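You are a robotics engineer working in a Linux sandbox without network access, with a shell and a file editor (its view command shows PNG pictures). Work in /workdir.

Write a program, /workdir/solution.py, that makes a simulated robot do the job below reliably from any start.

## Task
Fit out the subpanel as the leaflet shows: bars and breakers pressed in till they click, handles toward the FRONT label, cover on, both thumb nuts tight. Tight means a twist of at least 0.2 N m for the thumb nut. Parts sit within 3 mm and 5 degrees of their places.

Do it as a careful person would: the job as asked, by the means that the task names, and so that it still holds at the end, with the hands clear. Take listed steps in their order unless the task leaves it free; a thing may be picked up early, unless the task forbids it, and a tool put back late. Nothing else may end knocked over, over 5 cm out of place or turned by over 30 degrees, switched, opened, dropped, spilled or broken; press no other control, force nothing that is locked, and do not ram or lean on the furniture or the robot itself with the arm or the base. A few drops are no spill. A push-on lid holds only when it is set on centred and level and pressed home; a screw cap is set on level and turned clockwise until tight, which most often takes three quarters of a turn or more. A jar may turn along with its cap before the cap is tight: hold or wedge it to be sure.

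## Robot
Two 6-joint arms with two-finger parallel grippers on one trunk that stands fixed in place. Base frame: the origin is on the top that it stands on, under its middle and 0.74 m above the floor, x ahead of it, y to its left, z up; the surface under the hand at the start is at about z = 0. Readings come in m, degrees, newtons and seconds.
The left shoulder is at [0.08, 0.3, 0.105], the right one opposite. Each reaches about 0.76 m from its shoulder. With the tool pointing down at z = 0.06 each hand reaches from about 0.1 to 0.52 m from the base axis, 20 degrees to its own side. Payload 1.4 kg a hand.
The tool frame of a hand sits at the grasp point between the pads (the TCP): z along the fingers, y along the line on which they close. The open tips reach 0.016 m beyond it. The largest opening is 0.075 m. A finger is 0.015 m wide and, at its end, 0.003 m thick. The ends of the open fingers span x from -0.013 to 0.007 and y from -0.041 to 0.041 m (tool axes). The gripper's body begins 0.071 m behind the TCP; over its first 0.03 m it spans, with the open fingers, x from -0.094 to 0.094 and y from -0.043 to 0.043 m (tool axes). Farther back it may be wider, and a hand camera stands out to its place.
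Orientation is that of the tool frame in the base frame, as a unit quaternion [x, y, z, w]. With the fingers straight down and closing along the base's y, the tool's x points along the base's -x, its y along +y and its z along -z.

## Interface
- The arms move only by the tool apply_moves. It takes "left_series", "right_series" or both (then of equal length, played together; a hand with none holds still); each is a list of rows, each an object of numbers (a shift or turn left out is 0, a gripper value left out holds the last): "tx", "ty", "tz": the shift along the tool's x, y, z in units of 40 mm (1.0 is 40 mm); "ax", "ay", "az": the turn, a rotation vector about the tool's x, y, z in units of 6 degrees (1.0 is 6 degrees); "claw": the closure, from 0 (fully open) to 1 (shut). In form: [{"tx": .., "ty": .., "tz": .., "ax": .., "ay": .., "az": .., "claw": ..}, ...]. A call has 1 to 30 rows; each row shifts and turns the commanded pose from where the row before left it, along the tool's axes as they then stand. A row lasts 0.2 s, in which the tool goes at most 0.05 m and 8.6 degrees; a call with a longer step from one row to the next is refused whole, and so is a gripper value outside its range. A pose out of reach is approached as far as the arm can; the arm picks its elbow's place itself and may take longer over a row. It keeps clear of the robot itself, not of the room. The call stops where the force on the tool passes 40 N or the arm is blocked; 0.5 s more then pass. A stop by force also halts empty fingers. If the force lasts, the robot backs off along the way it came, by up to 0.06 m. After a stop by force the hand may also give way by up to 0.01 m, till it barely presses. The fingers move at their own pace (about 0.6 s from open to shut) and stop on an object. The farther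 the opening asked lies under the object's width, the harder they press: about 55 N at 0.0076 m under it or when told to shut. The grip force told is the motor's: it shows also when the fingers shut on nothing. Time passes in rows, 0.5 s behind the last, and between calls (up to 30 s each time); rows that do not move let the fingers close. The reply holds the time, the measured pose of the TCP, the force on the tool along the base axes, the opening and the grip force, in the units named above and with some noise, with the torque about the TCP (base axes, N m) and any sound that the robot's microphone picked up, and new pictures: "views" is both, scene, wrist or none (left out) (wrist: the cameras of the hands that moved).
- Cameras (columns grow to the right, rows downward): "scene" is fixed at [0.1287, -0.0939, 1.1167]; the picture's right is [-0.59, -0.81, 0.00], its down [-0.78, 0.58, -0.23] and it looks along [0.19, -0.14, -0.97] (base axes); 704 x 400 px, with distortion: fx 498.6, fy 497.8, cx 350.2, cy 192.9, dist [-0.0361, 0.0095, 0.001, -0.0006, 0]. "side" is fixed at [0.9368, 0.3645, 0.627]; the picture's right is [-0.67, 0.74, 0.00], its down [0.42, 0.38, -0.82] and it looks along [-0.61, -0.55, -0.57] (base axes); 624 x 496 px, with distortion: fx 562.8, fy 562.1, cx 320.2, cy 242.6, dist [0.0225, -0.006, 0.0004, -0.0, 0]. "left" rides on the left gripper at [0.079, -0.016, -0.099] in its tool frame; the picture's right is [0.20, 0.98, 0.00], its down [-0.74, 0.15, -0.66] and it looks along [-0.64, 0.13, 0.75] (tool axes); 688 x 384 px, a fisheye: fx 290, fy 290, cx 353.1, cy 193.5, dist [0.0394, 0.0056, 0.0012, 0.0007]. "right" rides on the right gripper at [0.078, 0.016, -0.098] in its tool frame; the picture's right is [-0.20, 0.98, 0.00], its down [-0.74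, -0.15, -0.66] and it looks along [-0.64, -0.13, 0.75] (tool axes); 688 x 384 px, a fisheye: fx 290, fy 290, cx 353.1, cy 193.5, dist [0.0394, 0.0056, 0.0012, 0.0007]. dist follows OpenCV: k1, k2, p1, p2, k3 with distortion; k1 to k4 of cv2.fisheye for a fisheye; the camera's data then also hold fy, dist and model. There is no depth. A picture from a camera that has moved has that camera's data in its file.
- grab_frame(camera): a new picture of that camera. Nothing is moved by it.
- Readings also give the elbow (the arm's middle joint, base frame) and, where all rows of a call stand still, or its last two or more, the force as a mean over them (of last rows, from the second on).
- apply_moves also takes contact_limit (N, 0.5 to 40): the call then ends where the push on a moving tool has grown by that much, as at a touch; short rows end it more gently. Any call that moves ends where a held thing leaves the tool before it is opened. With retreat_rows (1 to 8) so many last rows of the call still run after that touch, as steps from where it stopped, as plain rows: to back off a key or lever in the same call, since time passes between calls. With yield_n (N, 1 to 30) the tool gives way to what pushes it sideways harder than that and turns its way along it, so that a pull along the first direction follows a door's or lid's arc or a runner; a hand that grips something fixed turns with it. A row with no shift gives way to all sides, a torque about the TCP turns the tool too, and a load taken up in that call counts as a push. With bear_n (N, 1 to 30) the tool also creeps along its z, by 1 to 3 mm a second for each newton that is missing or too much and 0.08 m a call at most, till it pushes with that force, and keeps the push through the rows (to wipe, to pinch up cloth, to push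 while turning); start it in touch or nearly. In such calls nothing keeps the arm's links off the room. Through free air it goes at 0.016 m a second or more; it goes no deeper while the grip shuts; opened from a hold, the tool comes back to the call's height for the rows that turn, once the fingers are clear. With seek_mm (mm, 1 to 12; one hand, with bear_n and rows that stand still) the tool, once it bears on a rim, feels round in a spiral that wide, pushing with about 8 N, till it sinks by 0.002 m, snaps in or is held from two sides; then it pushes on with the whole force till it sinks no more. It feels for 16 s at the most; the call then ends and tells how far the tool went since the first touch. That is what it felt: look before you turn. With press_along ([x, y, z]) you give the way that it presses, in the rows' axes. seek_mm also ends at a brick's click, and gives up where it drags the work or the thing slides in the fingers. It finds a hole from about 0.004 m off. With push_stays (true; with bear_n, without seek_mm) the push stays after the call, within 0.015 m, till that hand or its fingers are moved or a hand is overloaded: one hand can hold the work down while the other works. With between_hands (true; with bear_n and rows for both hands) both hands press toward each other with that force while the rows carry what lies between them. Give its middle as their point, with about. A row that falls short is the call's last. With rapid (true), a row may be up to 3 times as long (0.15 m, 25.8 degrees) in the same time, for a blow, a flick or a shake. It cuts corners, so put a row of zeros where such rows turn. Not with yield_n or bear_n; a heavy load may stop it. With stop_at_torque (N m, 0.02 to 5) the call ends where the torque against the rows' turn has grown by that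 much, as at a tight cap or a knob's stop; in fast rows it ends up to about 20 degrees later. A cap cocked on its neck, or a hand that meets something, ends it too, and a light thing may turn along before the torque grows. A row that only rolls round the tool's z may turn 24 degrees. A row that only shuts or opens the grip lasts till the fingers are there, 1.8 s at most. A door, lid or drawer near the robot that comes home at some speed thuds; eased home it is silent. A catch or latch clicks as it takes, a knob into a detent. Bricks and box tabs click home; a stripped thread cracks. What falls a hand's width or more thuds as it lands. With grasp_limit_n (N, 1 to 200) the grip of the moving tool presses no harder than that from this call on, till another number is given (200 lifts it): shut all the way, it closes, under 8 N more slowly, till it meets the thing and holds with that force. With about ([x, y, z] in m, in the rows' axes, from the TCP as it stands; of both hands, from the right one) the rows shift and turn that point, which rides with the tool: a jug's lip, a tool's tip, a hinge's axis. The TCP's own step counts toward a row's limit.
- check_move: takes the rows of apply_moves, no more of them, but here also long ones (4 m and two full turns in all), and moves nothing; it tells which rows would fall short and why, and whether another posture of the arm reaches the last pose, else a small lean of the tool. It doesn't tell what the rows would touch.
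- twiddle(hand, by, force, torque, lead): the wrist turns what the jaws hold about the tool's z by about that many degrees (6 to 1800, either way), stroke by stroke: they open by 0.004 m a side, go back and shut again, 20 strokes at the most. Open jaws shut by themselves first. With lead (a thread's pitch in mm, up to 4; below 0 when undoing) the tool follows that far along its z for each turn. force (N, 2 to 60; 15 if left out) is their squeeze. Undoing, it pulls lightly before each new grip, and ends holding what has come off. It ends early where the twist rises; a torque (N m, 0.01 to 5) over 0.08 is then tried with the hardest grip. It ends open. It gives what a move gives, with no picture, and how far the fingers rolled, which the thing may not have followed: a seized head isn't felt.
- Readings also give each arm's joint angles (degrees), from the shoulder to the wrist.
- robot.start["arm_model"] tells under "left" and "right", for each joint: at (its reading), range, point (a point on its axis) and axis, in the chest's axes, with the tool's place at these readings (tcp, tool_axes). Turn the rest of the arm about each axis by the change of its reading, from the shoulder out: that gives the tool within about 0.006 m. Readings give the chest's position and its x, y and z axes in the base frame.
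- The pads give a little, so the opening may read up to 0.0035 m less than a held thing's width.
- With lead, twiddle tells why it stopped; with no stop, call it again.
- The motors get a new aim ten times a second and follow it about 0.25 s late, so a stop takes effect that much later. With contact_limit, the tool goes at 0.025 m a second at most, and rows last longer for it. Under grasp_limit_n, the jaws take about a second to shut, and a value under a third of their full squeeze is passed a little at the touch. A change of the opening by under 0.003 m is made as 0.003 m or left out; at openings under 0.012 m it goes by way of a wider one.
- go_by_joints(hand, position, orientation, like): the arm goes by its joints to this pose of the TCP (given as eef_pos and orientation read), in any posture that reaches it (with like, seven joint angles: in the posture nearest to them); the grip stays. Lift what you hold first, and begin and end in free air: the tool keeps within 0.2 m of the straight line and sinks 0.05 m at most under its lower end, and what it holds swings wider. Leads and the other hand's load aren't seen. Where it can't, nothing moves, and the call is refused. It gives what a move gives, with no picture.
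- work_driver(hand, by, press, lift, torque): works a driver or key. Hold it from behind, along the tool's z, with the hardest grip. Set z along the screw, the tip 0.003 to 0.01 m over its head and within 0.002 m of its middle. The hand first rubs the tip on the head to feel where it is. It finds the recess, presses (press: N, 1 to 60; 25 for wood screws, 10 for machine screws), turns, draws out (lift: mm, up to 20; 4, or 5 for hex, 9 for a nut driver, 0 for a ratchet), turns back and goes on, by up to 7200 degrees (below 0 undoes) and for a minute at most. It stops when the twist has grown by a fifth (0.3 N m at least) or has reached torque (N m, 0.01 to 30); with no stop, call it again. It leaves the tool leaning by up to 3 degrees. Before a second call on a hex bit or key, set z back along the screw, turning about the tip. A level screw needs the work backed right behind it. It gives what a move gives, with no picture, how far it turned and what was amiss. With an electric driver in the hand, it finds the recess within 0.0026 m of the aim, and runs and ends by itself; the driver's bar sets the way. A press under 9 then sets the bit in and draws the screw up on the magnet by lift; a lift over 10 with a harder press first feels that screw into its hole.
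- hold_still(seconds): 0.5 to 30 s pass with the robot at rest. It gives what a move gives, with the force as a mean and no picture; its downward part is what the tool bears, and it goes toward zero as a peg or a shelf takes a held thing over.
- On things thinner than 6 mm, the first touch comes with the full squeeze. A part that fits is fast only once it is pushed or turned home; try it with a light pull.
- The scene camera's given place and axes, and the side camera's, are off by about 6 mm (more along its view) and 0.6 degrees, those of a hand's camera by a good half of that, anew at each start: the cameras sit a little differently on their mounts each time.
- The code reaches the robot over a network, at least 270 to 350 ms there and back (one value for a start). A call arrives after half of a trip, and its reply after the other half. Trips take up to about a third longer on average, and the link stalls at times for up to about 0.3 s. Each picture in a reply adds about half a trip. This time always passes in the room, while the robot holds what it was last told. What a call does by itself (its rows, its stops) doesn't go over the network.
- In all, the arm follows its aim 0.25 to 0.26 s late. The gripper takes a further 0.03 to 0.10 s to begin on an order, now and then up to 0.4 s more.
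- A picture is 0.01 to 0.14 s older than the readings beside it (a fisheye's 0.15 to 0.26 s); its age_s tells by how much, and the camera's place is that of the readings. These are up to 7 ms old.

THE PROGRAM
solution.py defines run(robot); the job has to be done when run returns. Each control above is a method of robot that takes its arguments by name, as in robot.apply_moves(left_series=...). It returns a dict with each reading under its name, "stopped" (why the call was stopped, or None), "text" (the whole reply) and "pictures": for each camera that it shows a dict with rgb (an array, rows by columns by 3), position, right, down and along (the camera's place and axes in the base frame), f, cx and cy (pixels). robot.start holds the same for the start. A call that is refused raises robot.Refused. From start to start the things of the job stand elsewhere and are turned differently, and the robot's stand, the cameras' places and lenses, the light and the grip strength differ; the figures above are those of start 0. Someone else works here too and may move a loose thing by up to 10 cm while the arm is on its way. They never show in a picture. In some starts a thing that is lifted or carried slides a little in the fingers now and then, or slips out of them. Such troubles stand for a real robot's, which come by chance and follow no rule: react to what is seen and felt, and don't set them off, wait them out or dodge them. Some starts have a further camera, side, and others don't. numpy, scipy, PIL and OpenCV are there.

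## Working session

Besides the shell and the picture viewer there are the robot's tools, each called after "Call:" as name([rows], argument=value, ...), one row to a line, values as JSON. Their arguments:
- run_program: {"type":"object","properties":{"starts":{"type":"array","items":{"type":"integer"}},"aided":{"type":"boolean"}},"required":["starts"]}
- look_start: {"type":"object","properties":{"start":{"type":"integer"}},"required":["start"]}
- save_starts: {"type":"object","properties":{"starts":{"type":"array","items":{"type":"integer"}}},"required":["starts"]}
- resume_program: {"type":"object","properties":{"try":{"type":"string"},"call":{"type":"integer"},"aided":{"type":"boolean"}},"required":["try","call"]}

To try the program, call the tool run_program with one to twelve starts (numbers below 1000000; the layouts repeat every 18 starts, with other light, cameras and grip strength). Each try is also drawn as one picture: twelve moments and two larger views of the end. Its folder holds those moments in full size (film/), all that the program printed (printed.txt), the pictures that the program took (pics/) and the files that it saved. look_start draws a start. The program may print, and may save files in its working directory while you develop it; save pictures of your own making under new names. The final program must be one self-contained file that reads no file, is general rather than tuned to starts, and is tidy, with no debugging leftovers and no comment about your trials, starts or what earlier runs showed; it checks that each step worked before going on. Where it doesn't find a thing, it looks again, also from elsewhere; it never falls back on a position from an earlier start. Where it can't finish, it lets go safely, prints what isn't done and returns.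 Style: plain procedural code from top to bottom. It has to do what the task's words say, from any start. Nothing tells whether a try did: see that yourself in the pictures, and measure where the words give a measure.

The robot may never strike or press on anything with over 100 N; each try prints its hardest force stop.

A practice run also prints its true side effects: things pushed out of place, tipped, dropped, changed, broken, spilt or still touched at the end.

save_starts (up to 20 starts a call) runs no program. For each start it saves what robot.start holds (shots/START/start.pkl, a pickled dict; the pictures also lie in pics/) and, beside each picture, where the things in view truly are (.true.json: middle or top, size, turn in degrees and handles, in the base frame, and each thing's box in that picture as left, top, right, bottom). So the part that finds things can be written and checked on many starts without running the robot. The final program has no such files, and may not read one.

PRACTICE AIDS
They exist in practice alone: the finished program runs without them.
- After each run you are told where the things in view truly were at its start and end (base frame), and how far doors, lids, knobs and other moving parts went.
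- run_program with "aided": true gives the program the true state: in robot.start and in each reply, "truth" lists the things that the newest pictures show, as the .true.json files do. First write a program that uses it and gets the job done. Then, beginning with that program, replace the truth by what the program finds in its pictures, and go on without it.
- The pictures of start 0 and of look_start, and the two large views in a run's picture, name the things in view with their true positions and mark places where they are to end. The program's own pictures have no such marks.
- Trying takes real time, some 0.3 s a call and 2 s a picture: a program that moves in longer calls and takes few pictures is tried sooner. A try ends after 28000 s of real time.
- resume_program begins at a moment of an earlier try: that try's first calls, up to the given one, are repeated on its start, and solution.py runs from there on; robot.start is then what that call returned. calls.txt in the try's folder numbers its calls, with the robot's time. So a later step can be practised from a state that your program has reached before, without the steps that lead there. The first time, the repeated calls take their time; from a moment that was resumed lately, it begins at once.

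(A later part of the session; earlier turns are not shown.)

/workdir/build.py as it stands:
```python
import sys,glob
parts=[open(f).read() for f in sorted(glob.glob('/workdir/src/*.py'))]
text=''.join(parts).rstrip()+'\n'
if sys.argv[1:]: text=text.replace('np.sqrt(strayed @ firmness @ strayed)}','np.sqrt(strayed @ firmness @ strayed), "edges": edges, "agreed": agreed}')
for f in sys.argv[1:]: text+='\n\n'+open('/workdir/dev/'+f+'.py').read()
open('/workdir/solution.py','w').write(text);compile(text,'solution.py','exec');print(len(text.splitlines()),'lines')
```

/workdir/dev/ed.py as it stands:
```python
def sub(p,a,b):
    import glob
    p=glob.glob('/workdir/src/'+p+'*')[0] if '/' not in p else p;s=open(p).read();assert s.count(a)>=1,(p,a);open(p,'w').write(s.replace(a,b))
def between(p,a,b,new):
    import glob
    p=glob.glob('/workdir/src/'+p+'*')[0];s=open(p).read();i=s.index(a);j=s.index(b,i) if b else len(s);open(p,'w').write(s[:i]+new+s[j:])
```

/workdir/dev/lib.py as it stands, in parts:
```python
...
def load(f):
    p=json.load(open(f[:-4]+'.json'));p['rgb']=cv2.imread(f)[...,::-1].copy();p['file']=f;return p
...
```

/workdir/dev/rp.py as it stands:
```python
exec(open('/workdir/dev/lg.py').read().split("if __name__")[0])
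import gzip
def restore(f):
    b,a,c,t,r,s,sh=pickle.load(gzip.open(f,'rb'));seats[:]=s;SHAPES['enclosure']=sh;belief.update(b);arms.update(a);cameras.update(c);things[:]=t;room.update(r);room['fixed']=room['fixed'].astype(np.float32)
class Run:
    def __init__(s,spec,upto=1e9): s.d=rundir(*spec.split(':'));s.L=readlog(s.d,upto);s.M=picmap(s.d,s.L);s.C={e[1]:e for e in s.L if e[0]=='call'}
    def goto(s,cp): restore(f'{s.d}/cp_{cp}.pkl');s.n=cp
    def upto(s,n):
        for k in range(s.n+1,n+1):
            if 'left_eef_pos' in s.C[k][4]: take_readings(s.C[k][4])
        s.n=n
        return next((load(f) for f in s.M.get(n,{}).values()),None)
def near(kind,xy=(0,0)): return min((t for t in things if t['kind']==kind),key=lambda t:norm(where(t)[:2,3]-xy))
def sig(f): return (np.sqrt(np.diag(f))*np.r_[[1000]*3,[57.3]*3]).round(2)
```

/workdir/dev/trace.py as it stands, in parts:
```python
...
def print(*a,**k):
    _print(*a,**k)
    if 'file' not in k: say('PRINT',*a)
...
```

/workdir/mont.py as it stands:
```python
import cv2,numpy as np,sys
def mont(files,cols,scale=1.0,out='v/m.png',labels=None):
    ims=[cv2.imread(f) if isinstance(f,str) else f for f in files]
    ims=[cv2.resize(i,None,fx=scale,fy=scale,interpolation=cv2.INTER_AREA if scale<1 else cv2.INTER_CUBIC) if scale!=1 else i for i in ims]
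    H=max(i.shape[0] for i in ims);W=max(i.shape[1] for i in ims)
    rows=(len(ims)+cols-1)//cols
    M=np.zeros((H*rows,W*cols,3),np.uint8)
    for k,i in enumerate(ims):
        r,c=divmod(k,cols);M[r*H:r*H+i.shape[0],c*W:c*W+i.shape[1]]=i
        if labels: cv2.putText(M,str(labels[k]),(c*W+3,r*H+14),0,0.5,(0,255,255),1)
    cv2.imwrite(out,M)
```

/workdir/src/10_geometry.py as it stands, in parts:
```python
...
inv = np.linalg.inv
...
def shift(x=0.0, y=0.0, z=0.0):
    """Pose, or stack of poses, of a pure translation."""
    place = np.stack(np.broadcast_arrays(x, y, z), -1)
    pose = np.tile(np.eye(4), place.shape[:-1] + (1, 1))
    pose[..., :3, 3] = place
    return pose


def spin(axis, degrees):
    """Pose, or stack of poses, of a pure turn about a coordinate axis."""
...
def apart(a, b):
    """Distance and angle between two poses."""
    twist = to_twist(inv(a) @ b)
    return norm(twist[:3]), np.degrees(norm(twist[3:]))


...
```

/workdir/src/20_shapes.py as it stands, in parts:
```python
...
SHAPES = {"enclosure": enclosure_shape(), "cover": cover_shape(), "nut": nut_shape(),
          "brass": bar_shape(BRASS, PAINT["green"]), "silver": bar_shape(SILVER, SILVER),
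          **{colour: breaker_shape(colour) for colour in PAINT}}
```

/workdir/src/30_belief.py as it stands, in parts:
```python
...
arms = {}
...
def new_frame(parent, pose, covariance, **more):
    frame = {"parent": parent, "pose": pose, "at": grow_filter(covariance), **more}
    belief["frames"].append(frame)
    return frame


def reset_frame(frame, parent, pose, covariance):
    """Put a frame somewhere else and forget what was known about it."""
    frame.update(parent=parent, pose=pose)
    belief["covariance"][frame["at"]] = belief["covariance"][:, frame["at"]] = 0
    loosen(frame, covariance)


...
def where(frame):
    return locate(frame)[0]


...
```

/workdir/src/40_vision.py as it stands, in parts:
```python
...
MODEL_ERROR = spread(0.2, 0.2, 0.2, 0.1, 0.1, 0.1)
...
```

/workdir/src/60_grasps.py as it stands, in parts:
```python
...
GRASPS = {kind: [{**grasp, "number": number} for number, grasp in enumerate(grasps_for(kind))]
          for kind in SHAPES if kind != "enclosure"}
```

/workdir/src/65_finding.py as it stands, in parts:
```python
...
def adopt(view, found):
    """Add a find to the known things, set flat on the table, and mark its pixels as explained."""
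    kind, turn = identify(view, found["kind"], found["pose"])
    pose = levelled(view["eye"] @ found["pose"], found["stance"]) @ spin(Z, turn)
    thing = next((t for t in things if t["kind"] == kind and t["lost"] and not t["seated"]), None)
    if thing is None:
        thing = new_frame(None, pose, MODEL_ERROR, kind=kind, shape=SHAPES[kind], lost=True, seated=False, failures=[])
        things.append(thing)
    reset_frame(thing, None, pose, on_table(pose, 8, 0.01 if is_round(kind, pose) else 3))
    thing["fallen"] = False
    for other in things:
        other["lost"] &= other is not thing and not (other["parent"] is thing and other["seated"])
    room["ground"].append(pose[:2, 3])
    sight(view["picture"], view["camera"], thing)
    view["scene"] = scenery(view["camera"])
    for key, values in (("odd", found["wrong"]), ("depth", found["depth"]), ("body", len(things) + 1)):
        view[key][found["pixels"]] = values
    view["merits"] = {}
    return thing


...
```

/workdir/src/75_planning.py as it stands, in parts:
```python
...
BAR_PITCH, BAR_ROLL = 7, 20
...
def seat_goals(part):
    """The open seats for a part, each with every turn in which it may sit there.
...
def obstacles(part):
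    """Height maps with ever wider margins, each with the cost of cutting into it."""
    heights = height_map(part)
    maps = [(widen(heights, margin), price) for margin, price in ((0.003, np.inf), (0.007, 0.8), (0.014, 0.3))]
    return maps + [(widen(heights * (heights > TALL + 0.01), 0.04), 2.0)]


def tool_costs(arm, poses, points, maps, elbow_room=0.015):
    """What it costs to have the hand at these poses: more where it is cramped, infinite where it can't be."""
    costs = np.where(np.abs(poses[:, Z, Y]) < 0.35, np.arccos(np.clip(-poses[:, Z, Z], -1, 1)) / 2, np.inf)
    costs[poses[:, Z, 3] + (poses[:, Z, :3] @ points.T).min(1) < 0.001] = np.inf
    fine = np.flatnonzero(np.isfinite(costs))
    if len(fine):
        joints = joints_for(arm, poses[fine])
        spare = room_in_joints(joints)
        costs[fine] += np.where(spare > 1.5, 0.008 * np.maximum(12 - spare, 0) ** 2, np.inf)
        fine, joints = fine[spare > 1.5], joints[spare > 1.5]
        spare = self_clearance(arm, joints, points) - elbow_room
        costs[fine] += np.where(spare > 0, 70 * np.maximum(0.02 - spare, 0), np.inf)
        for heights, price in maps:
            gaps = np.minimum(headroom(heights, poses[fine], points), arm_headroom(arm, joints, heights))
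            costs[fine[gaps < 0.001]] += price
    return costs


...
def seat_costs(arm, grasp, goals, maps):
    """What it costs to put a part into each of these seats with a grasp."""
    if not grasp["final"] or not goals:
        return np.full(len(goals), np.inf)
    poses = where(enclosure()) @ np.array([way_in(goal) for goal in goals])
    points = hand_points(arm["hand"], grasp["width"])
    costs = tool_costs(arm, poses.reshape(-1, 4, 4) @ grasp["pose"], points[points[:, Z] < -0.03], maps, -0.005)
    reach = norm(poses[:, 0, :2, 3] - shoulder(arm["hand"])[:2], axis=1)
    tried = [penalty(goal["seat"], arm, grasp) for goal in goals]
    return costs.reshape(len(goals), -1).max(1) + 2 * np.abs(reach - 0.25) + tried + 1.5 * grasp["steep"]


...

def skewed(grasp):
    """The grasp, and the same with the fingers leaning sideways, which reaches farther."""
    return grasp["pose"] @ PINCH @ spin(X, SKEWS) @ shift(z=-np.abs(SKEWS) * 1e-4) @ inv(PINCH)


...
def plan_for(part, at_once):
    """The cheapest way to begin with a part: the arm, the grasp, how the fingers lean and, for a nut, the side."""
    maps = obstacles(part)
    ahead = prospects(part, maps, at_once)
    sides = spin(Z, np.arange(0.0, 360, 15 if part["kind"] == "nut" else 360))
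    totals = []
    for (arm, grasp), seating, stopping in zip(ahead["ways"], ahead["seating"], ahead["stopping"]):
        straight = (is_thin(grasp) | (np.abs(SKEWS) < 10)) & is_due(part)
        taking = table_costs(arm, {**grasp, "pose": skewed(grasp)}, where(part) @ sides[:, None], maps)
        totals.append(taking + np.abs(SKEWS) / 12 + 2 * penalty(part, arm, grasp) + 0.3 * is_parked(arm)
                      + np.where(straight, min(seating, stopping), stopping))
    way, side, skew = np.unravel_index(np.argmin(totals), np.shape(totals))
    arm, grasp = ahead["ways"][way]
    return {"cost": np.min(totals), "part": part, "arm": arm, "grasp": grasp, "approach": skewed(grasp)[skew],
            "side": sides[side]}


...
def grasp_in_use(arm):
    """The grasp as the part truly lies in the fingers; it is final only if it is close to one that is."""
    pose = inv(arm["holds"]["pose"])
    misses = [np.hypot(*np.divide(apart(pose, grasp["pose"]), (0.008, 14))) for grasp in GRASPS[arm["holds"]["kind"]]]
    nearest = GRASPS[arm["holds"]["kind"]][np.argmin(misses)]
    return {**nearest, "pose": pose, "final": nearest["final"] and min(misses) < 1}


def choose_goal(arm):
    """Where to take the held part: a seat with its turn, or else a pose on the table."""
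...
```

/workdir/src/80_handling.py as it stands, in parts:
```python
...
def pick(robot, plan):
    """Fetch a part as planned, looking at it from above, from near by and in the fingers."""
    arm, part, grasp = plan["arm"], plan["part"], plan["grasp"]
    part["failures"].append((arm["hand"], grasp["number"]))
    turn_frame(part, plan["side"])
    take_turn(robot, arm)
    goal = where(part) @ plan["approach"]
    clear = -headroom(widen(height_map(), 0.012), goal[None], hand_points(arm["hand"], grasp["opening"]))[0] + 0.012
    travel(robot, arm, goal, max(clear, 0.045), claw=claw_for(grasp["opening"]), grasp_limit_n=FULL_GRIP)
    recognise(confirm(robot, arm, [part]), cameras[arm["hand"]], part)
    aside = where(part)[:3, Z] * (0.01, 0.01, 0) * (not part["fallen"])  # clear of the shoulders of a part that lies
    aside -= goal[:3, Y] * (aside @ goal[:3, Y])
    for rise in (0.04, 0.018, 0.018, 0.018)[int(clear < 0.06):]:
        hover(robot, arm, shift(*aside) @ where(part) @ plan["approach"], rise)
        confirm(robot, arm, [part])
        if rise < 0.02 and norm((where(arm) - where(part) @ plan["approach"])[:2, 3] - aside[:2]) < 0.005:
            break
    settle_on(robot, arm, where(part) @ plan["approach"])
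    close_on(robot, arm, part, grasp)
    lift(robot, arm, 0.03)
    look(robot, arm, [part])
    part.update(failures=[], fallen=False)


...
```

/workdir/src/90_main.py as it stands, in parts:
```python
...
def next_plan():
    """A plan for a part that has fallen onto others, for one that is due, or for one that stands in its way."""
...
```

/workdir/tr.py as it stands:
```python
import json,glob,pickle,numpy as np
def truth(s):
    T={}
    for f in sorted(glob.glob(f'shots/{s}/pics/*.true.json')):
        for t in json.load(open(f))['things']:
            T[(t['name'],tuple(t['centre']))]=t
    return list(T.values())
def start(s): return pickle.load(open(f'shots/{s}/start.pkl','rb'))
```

```bash
cd /workdir; cat > /tmp/t10.py <<'E'
exec(open('/workdir/dev/lib.py').read())
F=sorted(glob.glob('runs/048_start128/pics/*.json'))
for f in F[20:50]:
    p=json.load(open(f));print(os.path.basename(f),np.round(np.array(p['position'])*1000),np.round(p['right'],2),np.round(p['along'],2))
ims=[];lab=[]
for f in F[22:38]:
    ims.append(cv2.resize(cv2.imread(f[:-4]+'png'),(516,288)));lab.append(os.path.basename(f))
mont(ims[:12],3,1,'v/m1.png',lab[:12])
E
OMP_NUM_THREADS=1 python /tmp/t10.py
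```

```text
070_left.json [209. 375. 310.] [-0.04  0.99  0.13] [ 0.84  0.1  -0.53]
073_scene.json [ 116.   27. 1089.] [-0.68 -0.73  0.  ] [ 0.14 -0.13 -0.98]
076_left.json [417. 138. 248.] [-0.85  0.5  -0.16] [ 0.46  0.56 -0.69]
080_scene.json [ 116.   27. 1089.] [-0.68 -0.73  0.  ] [ 0.14 -0.13 -0.98]
083_left.json [508. 116. 161.] [-0.96 -0.29 -0.05] [-0.16  0.64 -0.75]
086_left.json [504. 117. 135.] [-0.96 -0.28 -0.04] [-0.16  0.65 -0.74]
090_left.json [504. 118. 141.] [-0.96 -0.28 -0.03] [-0.17  0.66 -0.74]
092_left.json [190. 235. 136.] [-0.22  0.97 -0.01] [ 0.68  0.15 -0.71]
099_left.json [190. 234. 155.] [-0.22  0.97 -0.01] [ 0.68  0.15 -0.72]
101_left.json [192. 224. 156.] [-0.22  0.97  0.08] [ 0.67  0.21 -0.71]
104_left.json [192. 218. 129.] [-0.22  0.96  0.15] [ 0.66  0.26 -0.71]
108_left.json [193. 218. 139.] [-0.23  0.96  0.14] [ 0.67  0.26 -0.7 ]
110_left.json [189. 234. 138.] [-0.23  0.97  0.01] [ 0.67  0.16 -0.73]
117_left.json [190. 236. 154.] [-0.23  0.97 -0.02] [ 0.67  0.14 -0.73]
119_left.json [192. 235. 158.] [-0.23  0.97 -0.  ] [ 0.66  0.15 -0.73]
121_left.json [191. 227. 130.] [-0.23  0.97  0.06] [ 0.66  0.2  -0.72]
126_left.json [192. 230. 142.] [-0.22  0.97  0.03] [ 0.66  0.17 -0.73]
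128_left.json [191. 234. 138.] [-0.22  0.97  0.01] [ 0.67  0.16 -0.72]
134_left.json [190. 235. 153.] [-0.24  0.97 -0.02] [ 0.67  0.15 -0.73]
136_left.json [191. 225. 157.] [-0.23  0.97  0.08] [ 0.66  0.21 -0.72]
139_left.json [191. 221. 129.] [-0.23  0.97  0.12] [ 0.66  0.24 -0.71]
143_left.json [191. 229. 141.] [-0.22  0.97  0.05] [ 0.66  0.19 -0.73]
145_left.json [189. 235. 138.] [-0.22  0.98  0.  ] [ 0.67  0.16 -0.73]
152_left.json [189. 236. 154.] [-0.23  0.97 -0.01] [ 0.66  0.15 -0.73]
154_left.json [193. 225. 156.] [-0.24  0.97  0.08] [ 0.66  0.23 -0.71]
156_left.json [190. 224. 130.] [-0.24  0.97  0.09] [ 0.66  0.23 -0.71]
160_left.json [191. 228. 140.] [-0.23  0.97  0.06] [ 0.66  0.2  -0.73]
163_left.json [190. 235. 138.] [-0.22  0.97  0.01] [ 0.67  0.16 -0.73]
169_left.json [191. 235. 153.] [-0.23  0.97 -0.  ] [ 0.66  0.15 -0.73]
171_left.json [191. 226. 156.] [-0.23  0.97  0.09] [ 0.66  0.22 -0.71]
```

View /workdir/v/m1.png

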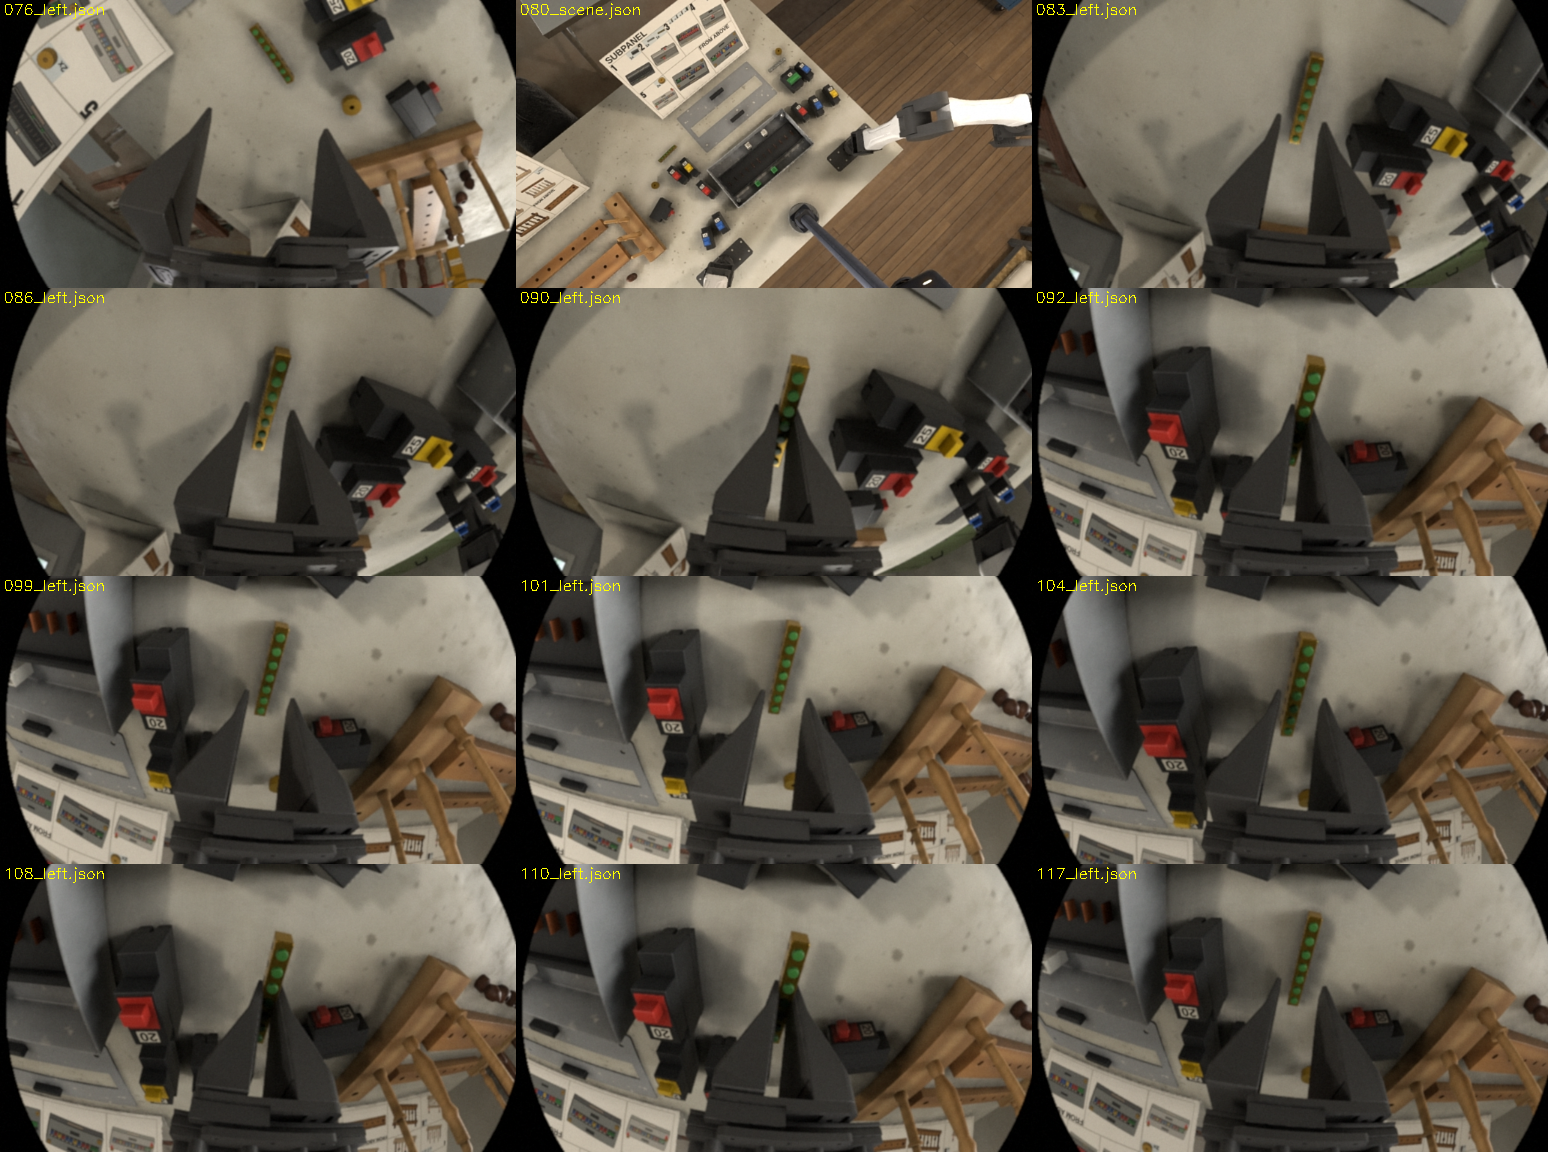

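```bash
cd /workdir; ls runs/049_start128/*.pkl; cat > /tmp/t11.py <<'E'
exec(open('/workdir/dev/rp.py').read())
R=Run('049:128',70);R.goto(66)
part=near('brass');maps=obstacles(part);goals=seat_goals(part)
for arm in arms.values():
  for g in GRASPS['brass']:
    if g['final']:
        c=seat_costs(arm,g,goals,maps)
        if np.isfinite(c).any(): print(arm['hand'],g['number'],mm(g['pose']@inv(GRASPS['brass'][0]['pose'])),c.round(2))
for yaw in (-179,1):
    reset_frame(part,None,shift(.266,.25)@spin(Z,yaw),MODEL_ERROR)
    for once in (True,False):
        p=plan_for(part,once);print(yaw,once,p['arm']['hand'],p['grasp']['number'],round(p['cost'],2),apart(p['approach'],p['grasp']['pose'])[1])
    arm=p['arm'];keep=where(part);part['taken from']=keep
    for d in [(0,0,0,0),(2,0,0,0),(-2,0,0,0),(0,2,0,0),(0,-2,0,0),(0,0,2,0),(0,0,-2,0),(0,0,0,3),(0,0,0,-3)]:
        reset_frame(part,arm,shift(d[0]/1000,0,d[1]/1000)@spin(Y,d[2])@spin(X,d[3])@inv(p['grasp']['pose']),MODEL_ERROR);arm.update(holds=part,grasp=p['grasp'])
        g=grasp_in_use(arm);c=seat_costs(arm,g,goals,obstacles(part));G=choose_goal(arm)
        print('   ',d,g['number'],g['final'],c.round(2),'seat' if G['seat'] else (G['pose'][:2,3]*1000).round())
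    arm['holds']=None
E
OMP_NUM_THREADS=1 python /tmp/t11.py
```

```text
runs/049_start128/cp_0.pkl
runs/049_start128/cp_109.pkl
runs/049_start128/cp_120.pkl
runs/049_start128/cp_137.pkl
runs/049_start128/cp_145.pkl
runs/049_start128/cp_166.pkl
runs/049_start128/cp_175.pkl
runs/049_start128/cp_191.pkl
runs/049_start128/cp_202.pkl
runs/049_start128/cp_218.pkl
runs/049_start128/cp_221.pkl
runs/049_start128/cp_66.pkl
runs/049_start128/cp_70.pkl
runs/049_start128/cp_73.pkl
runs/049_start128/cp_82.pkl
runs/049_start128/cp_91.pkl
runs/049_start128/log.pkl
left 0 [0. 0. 0. 0. 0. 0.] [1.08 0.34  inf  inf]
left 1 [  0.   0.   0.   0.   0. 180.] [ inf  inf 1.12 0.34]
left 2 [  1.56   0.     0.14   0.   -10.     0.  ] [0.33 0.38  inf  inf]
left 3 [  1.56   0.     0.14 -15.69  -0.   179.32] [ inf  inf  inf 0.66]
left 4 [  2.39   0.     2.42   0.   -20.     0.  ] [1.86 1.95  inf  inf]
left 6 [  3.5    0.     2.94   0.   -30.     0.  ] [1.92 2.02  inf  inf]
left 16 [-1.56  0.    0.14  0.   10.    0.  ] [ inf 0.61  inf  inf]
left 17 [ -1.56   0.     0.14  15.69   0.   179.32] [ inf  inf 0.33 0.38]
left 19 [ -2.39  -0.     2.42  31.26   0.   177.27] [ inf  inf 1.86 1.95]
left 21 [ -3.5   -0.     2.94  46.59   0.   173.87] [ inf  inf 1.92 2.02]
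right 0 [0. 0. 0. 0. 0. 0.] [ inf  inf 0.32 1.07]
right 1 [  0.   0.   0.   0.   0. 180.] [0.32 1.05  inf  inf]
right 2 [  1.56   0.     0.14   0.   -10.     0.  ] [ inf  inf 0.37 0.31]
right 3 [  1.56   0.     0.14 -15.69  -0.   179.32] [0.59  inf  inf  inf]
right 4 [  2.39   0.     2.42   0.   -20.     0.  ] [ inf  inf 1.93 1.84]
right 6 [  3.5    0.     2.94   0.   -30.     0.  ] [inf inf 2.  1.9]
right 16 [-1.56  0.    0.14  0.   10.    0.  ] [ inf  inf 0.62  inf]
right 17 [ -1.56   0.     0.14  15.69   0.   179.32] [0.37 0.31  inf  inf]
right 19 [ -2.39  -0.     2.42  31.26   0.   177.27] [1.93 1.84  inf  inf]
right 21 [ -3.5   -0.     2.94  46.59   0.   173.87] [2.  1.9 inf inf]
-179 True left 1 0.64 0.0
-179 False left 1 0.64 0.0
    (0, 0, 0, 0) 1 True [ inf  inf 1.12 0.34] seat
    (2, 0, 0, 0) 1 True [ inf  inf 1.15 0.34] seat
    (-2, 0, 0, 0) 1 True [ inf  inf 1.09 0.34] seat
    (0, 2, 0, 0) 1 True [ inf  inf 1.2  0.34] seat
    (0, -2, 0, 0) 1 True [ inf  inf 1.04 0.34] seat
    (0, 0, 2, 0) 1 True [ inf  inf 0.79 0.35] seat
    (0, 0, -2, 0) 1 True [ inf  inf  inf 0.33] seat
    (0, 0, 0, 3) 1 True [ inf  inf 0.85 0.31] seat
    (0, 0, 0, -3) 1 True [inf inf inf inf] [270. 250.]
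1 True left 0 0.64 0.0
1 False left 0 0.64 0.0
    (0, 0, 0, 0) 0 True [1.08 0.34  inf  inf] seat
    (2, 0, 0, 0) 0 True [1.12 0.34  inf  inf] seat
    (-2, 0, 0, 0) 0 True [1.05 0.34  inf  inf] seat
    (0, 2, 0, 0) 0 True [1.16 0.34  inf  inf] seat
    (0, -2, 0, 0) 0 True [1.01 0.34  inf  inf] seat
    (0, 0, 2, 0) 0 True [0.78 0.35  inf  inf] seat
    (0, 0, -2, 0) 0 True [ inf 0.33  inf  inf] seat
    (0, 0, 0, 3) 0 True [0.83 0.31  inf  inf] seat
    (0, 0, 0, -3) 0 True [inf inf inf inf] [270. 250.]
```

```bash
cd /workdir; cat > /tmp/e3.py <<'E'
exec(open('/workdir/dev/ed.py').read())
sub('75_','def tool_costs(arm, poses, points, maps, elbow_room=0.015):','def tool_costs(arm, poses, points, maps, elbow_room=0.015, most_skew=0.35):')
sub('75_','np.abs(poses[:, Z, Y]) < 0.35,','np.abs(poses[:, Z, Y]) < most_skew,')
sub('75_','''    costs = tool_costs(arm, poses.reshape(-1, 4, 4) @ grasp["pose"], points[points[:, Z] < -0.03], maps, -0.005)
''','''    costs = tool_costs(arm, poses.reshape(-1, 4, 4) @ grasp["pose"], points[points[:, Z] < -0.03], maps,
                       elbow_room=-0.005, most_skew=np.sin(np.radians(BAR_ROLL + 5)))
''')
sub('75_','''def skewed(grasp):''','''def staleness(part, arm, grasp):
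    """What speaks against taking a part up yet again in a way that has not got it into its seat."""
    return 0.6 * max(part["takings"].count((arm["hand"], grasp["number"])) - 1, 0)


def skewed(grasp):''')
sub('75_','''                      + np.where(straight, min(seating, stopping), stopping))''','''                      + staleness(part, arm, grasp) + np.where(straight, min(seating, stopping), stopping))''')
sub('65_','''        thing = new_frame(None, pose, MODEL_ERROR, kind=kind, shape=SHAPES[kind], lost=True, seated=False, failures=[])
''','''        thing = new_frame(None, pose, MODEL_ERROR, kind=kind, shape=SHAPES[kind], lost=True, seated=False,
                          failures=[], takings=[])
''')
sub('80_','''    part.update(failures=[], fallen=False)''','''    part["takings"].append((arm["hand"], grasp["number"]))
    part.update(failures=[], fallen=False)''')
E
python /tmp/e3.py; grep -n "new_frame(" src/*.py; sed -i 's/^part=near(.brass.);/[t.setdefault("takings",[]) for t in things];part=near("brass");/' /tmp/t11.py; OMP_NUM_THREADS=1 python /tmp/t11.py | tail -22
cat > /tmp/t12.py <<'E'
exec(open('/workdir/dev/rp.py').read())
R=Run('049:128',70);R.goto(66);[t.setdefault("takings",[]) for t in things];part=near('brass')
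reset_frame(part,None,shift(.266,.25)@spin(Z,-179),MODEL_ERROR)
for k in range(8):
    p=next_plan();print(k,p['part']['kind'],p['arm']['hand'],p['grasp']['number'],round(p['cost'],2));p['part']['takings'].append((p['arm']['hand'],p['grasp']['number']))
E
OMP_NUM_THREADS=1 python /tmp/t12.py
echo; echo "roll of bars in the fingers, and what followed"; grep -h -A14 "== \(brass\|silver\) st0" runs/04[3-7]_start*/trace.txt | grep " goal" | sed 's/.*goal \([a-z0-9]*\).*in hand \[\(.*\)\]/\1 \2/' | tr -d ',' | awk '{k=($1=="table")?"table":"seat"; r=$5<0?-$5:$5; b=(r>0.6)?">0.6":"<=0.6"; n[k" "b]++} END{for(i in n) print i,n[i]}'
```

```text
src/30_belief.py:28:def new_frame(parent, pose, covariance, **more):
src/30_belief.py:145:        base = new_frame(None, foot @ spin(Y, -0.8) @ inv(foot),
src/30_belief.py:147:        arm = arms[hand] = new_frame(base, np.eye(4), TOOL_WANDER, hand=hand, joints=read_joints(start, hand),
src/30_belief.py:155:            cameras[name] = new_frame(arms[name], mount, MOUNT_ERROR)
src/30_belief.py:157:            cameras[name] = new_frame(None, picture_pose(picture), spread(5, 5, 10, 0.5, 0.5, 0.5))
src/65_finding.py:259:        thing = new_frame(None, pose, MODEL_ERROR, kind=kind, shape=SHAPES[kind], lost=True, seated=False,
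-179 True left 1 0.64 0.0
-179 False left 1 0.64 0.0
    (0, 0, 0, 0) 1 True [ inf  inf 1.12 0.34] seat
    (2, 0, 0, 0) 1 True [ inf  inf 1.15 0.34] seat
    (-2, 0, 0, 0) 1 True [ inf  inf 1.09 0.34] seat
    (0, 2, 0, 0) 1 True [ inf  inf 1.2  0.34] seat
    (0, -2, 0, 0) 1 True [ inf  inf 1.04 0.34] seat
    (0, 0, 2, 0) 1 True [ inf  inf 0.79 0.35] seat
    (0, 0, -2, 0) 1 True [ inf  inf  inf 0.33] seat
    (0, 0, 0, 3) 1 True [ inf  inf 0.82 0.31] seat
    (0, 0, 0, -3) 1 True [ inf  inf  inf 0.36] seat
1 True left 0 0.64 0.0
1 False left 0 0.64 0.0
    (0, 0, 0, 0) 0 True [1.08 0.34  inf  inf] seat
    (2, 0, 0, 0) 0 True [1.12 0.34  inf  inf] seat
    (-2, 0, 0, 0) 0 True [1.05 0.34  inf  inf] seat
    (0, 2, 0, 0) 0 True [1.16 0.34  inf  inf] seat
    (0, -2, 0, 0) 0 True [1.01 0.34  inf  inf] seat
    (0, 0, 2, 0) 0 True [0.78 0.35  inf  inf] seat
    (0, 0, -2, 0) 0 True [ inf 0.33  inf  inf] seat
    (0, 0, 0, 3) 0 True [0.8  0.31  inf  inf] seat
    (0, 0, 0, -3) 0 True [ inf 0.36  inf  inf] seat
0 brass left 1 0.64
1 brass left 1 0.64
2 silver right 0 0.65
3 silver right 0 0.65
4 silver right 1 0.65
5 silver right 1 0.65
6 silver right 17 0.73
7 silver right 17 0.73

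roll of bars in the fingers, and what followed
table >0.6 11
seat >0.6 4
seat <=0.6 62
table <=0.6 6
```

```bash
cd /workdir; grep -h -A14 "== \(brass\|silver\) st0" runs/04[3-7]_start*/trace.txt | grep " goal" | sed 's/.*goal \([a-z0-9]*\).*in hand \[\(.*\)\]/\1 \2/' | tr -d ',' | awk '{r=$5<0?-$5:$5; if(r>0.6) print}'; python build.py; python dev/lint.py; awk 'length>120{print FILENAME": "FNR}' solution.py; diff solution.py solution_clean_048.py; python -c "import solution; print('imports')"; cp solution.py solution_clean_050.py; cp -r src src_bak_050
```

```text
table -1.4 -0.3 1.6 -0.8 -0.2 -0.1
table -0.2 -0.3 -0.8 -0.9 0.0 -0.0
table -0.3 -0.3 -0.9 -0.9 -0.2 -0.0
table -0.6 -0.3 0.5 -1.2 -0.2 0.2
table 0.2 -0.2 0.8 -0.8 0.5 0.5
table 0.4 -0.3 0.3 -0.8 0.5 0.2
table 0.6 -0.3 0.4 -0.8 0.2 0.0
table 0.6 -0.2 -0.0 -0.7 0.2 0.0
1 -0.3 0.1 0.7 0.8 -0.8 0.2
table -0.4 -0.3 -0.5 -0.7 0.4 0.5
table -2.5 -0.3 -1.9 -0.9 0.2 0.1
1 0.9 -0.0 -0.4 0.8 1.3 0.5
0 0.7 -0.1 1.4 -0.8 -0.5 -0.2
1 0.6 0.4 1.3 0.8 -1.9 -0.0
table -0.3 -0.2 -2.0 -0.7 -0.6 0.2
2698 lines
keys once ['left', '_eef_pos', '_orientation', 'position', 'down', 'along', '_width', 'dist', ' ', 'pop', 'tx', 'ty', 'tz', 'ax', 'ay', 'az', 'claw', '_series', 'told', 'wrist', 'breaker', '_wrist_torque']
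1469,1470c1469
<         thing = new_frame(None, pose, MODEL_ERROR, kind=kind, shape=SHAPES[kind], lost=True, seated=False,
<                           failures=[], takings=[])
---
>         thing = new_frame(None, pose, MODEL_ERROR, kind=kind, shape=SHAPES[kind], lost=True, seated=False, failures=[])
2032c2031
< def tool_costs(arm, poses, points, maps, elbow_room=0.015, most_skew=0.35):
---
> def tool_costs(arm, poses, points, maps, elbow_room=0.015):
2034c2033
<     costs = np.where(np.abs(poses[:, Z, Y]) < most_skew, np.arccos(np.clip(-poses[:, Z, Z], -1, 1)) / 2, np.inf)
---
>     costs = np.where(np.abs(poses[:, Z, Y]) < 0.35, np.arccos(np.clip(-poses[:, Z, Z], -1, 1)) / 2, np.inf)
2062,2063c2061
<     costs = tool_costs(arm, poses.reshape(-1, 4, 4) @ grasp["pose"], points[points[:, Z] < -0.03], maps,
<                        elbow_room=-0.005, most_skew=np.sin(np.radians(BAR_ROLL + 5)))
---
>     costs = tool_costs(arm, poses.reshape(-1, 4, 4) @ grasp["pose"], points[points[:, Z] < -0.03], maps, -0.005)
2074,2078d2071
< def staleness(part, arm, grasp):
<     """What speaks against taking a part up yet again in a way that has not got it into its seat."""
<     return 0.6 * max(part["takings"].count((arm["hand"], grasp["number"])) - 1, 0)
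< 
< 
2125c2118
<                       + staleness(part, arm, grasp) + np.where(straight, min(seating, stopping), stopping))
---
>                       + np.where(straight, min(seating, stopping), stopping))
2322d2314
<     part["takings"].append((arm["hand"], grasp["number"]))
imports
```

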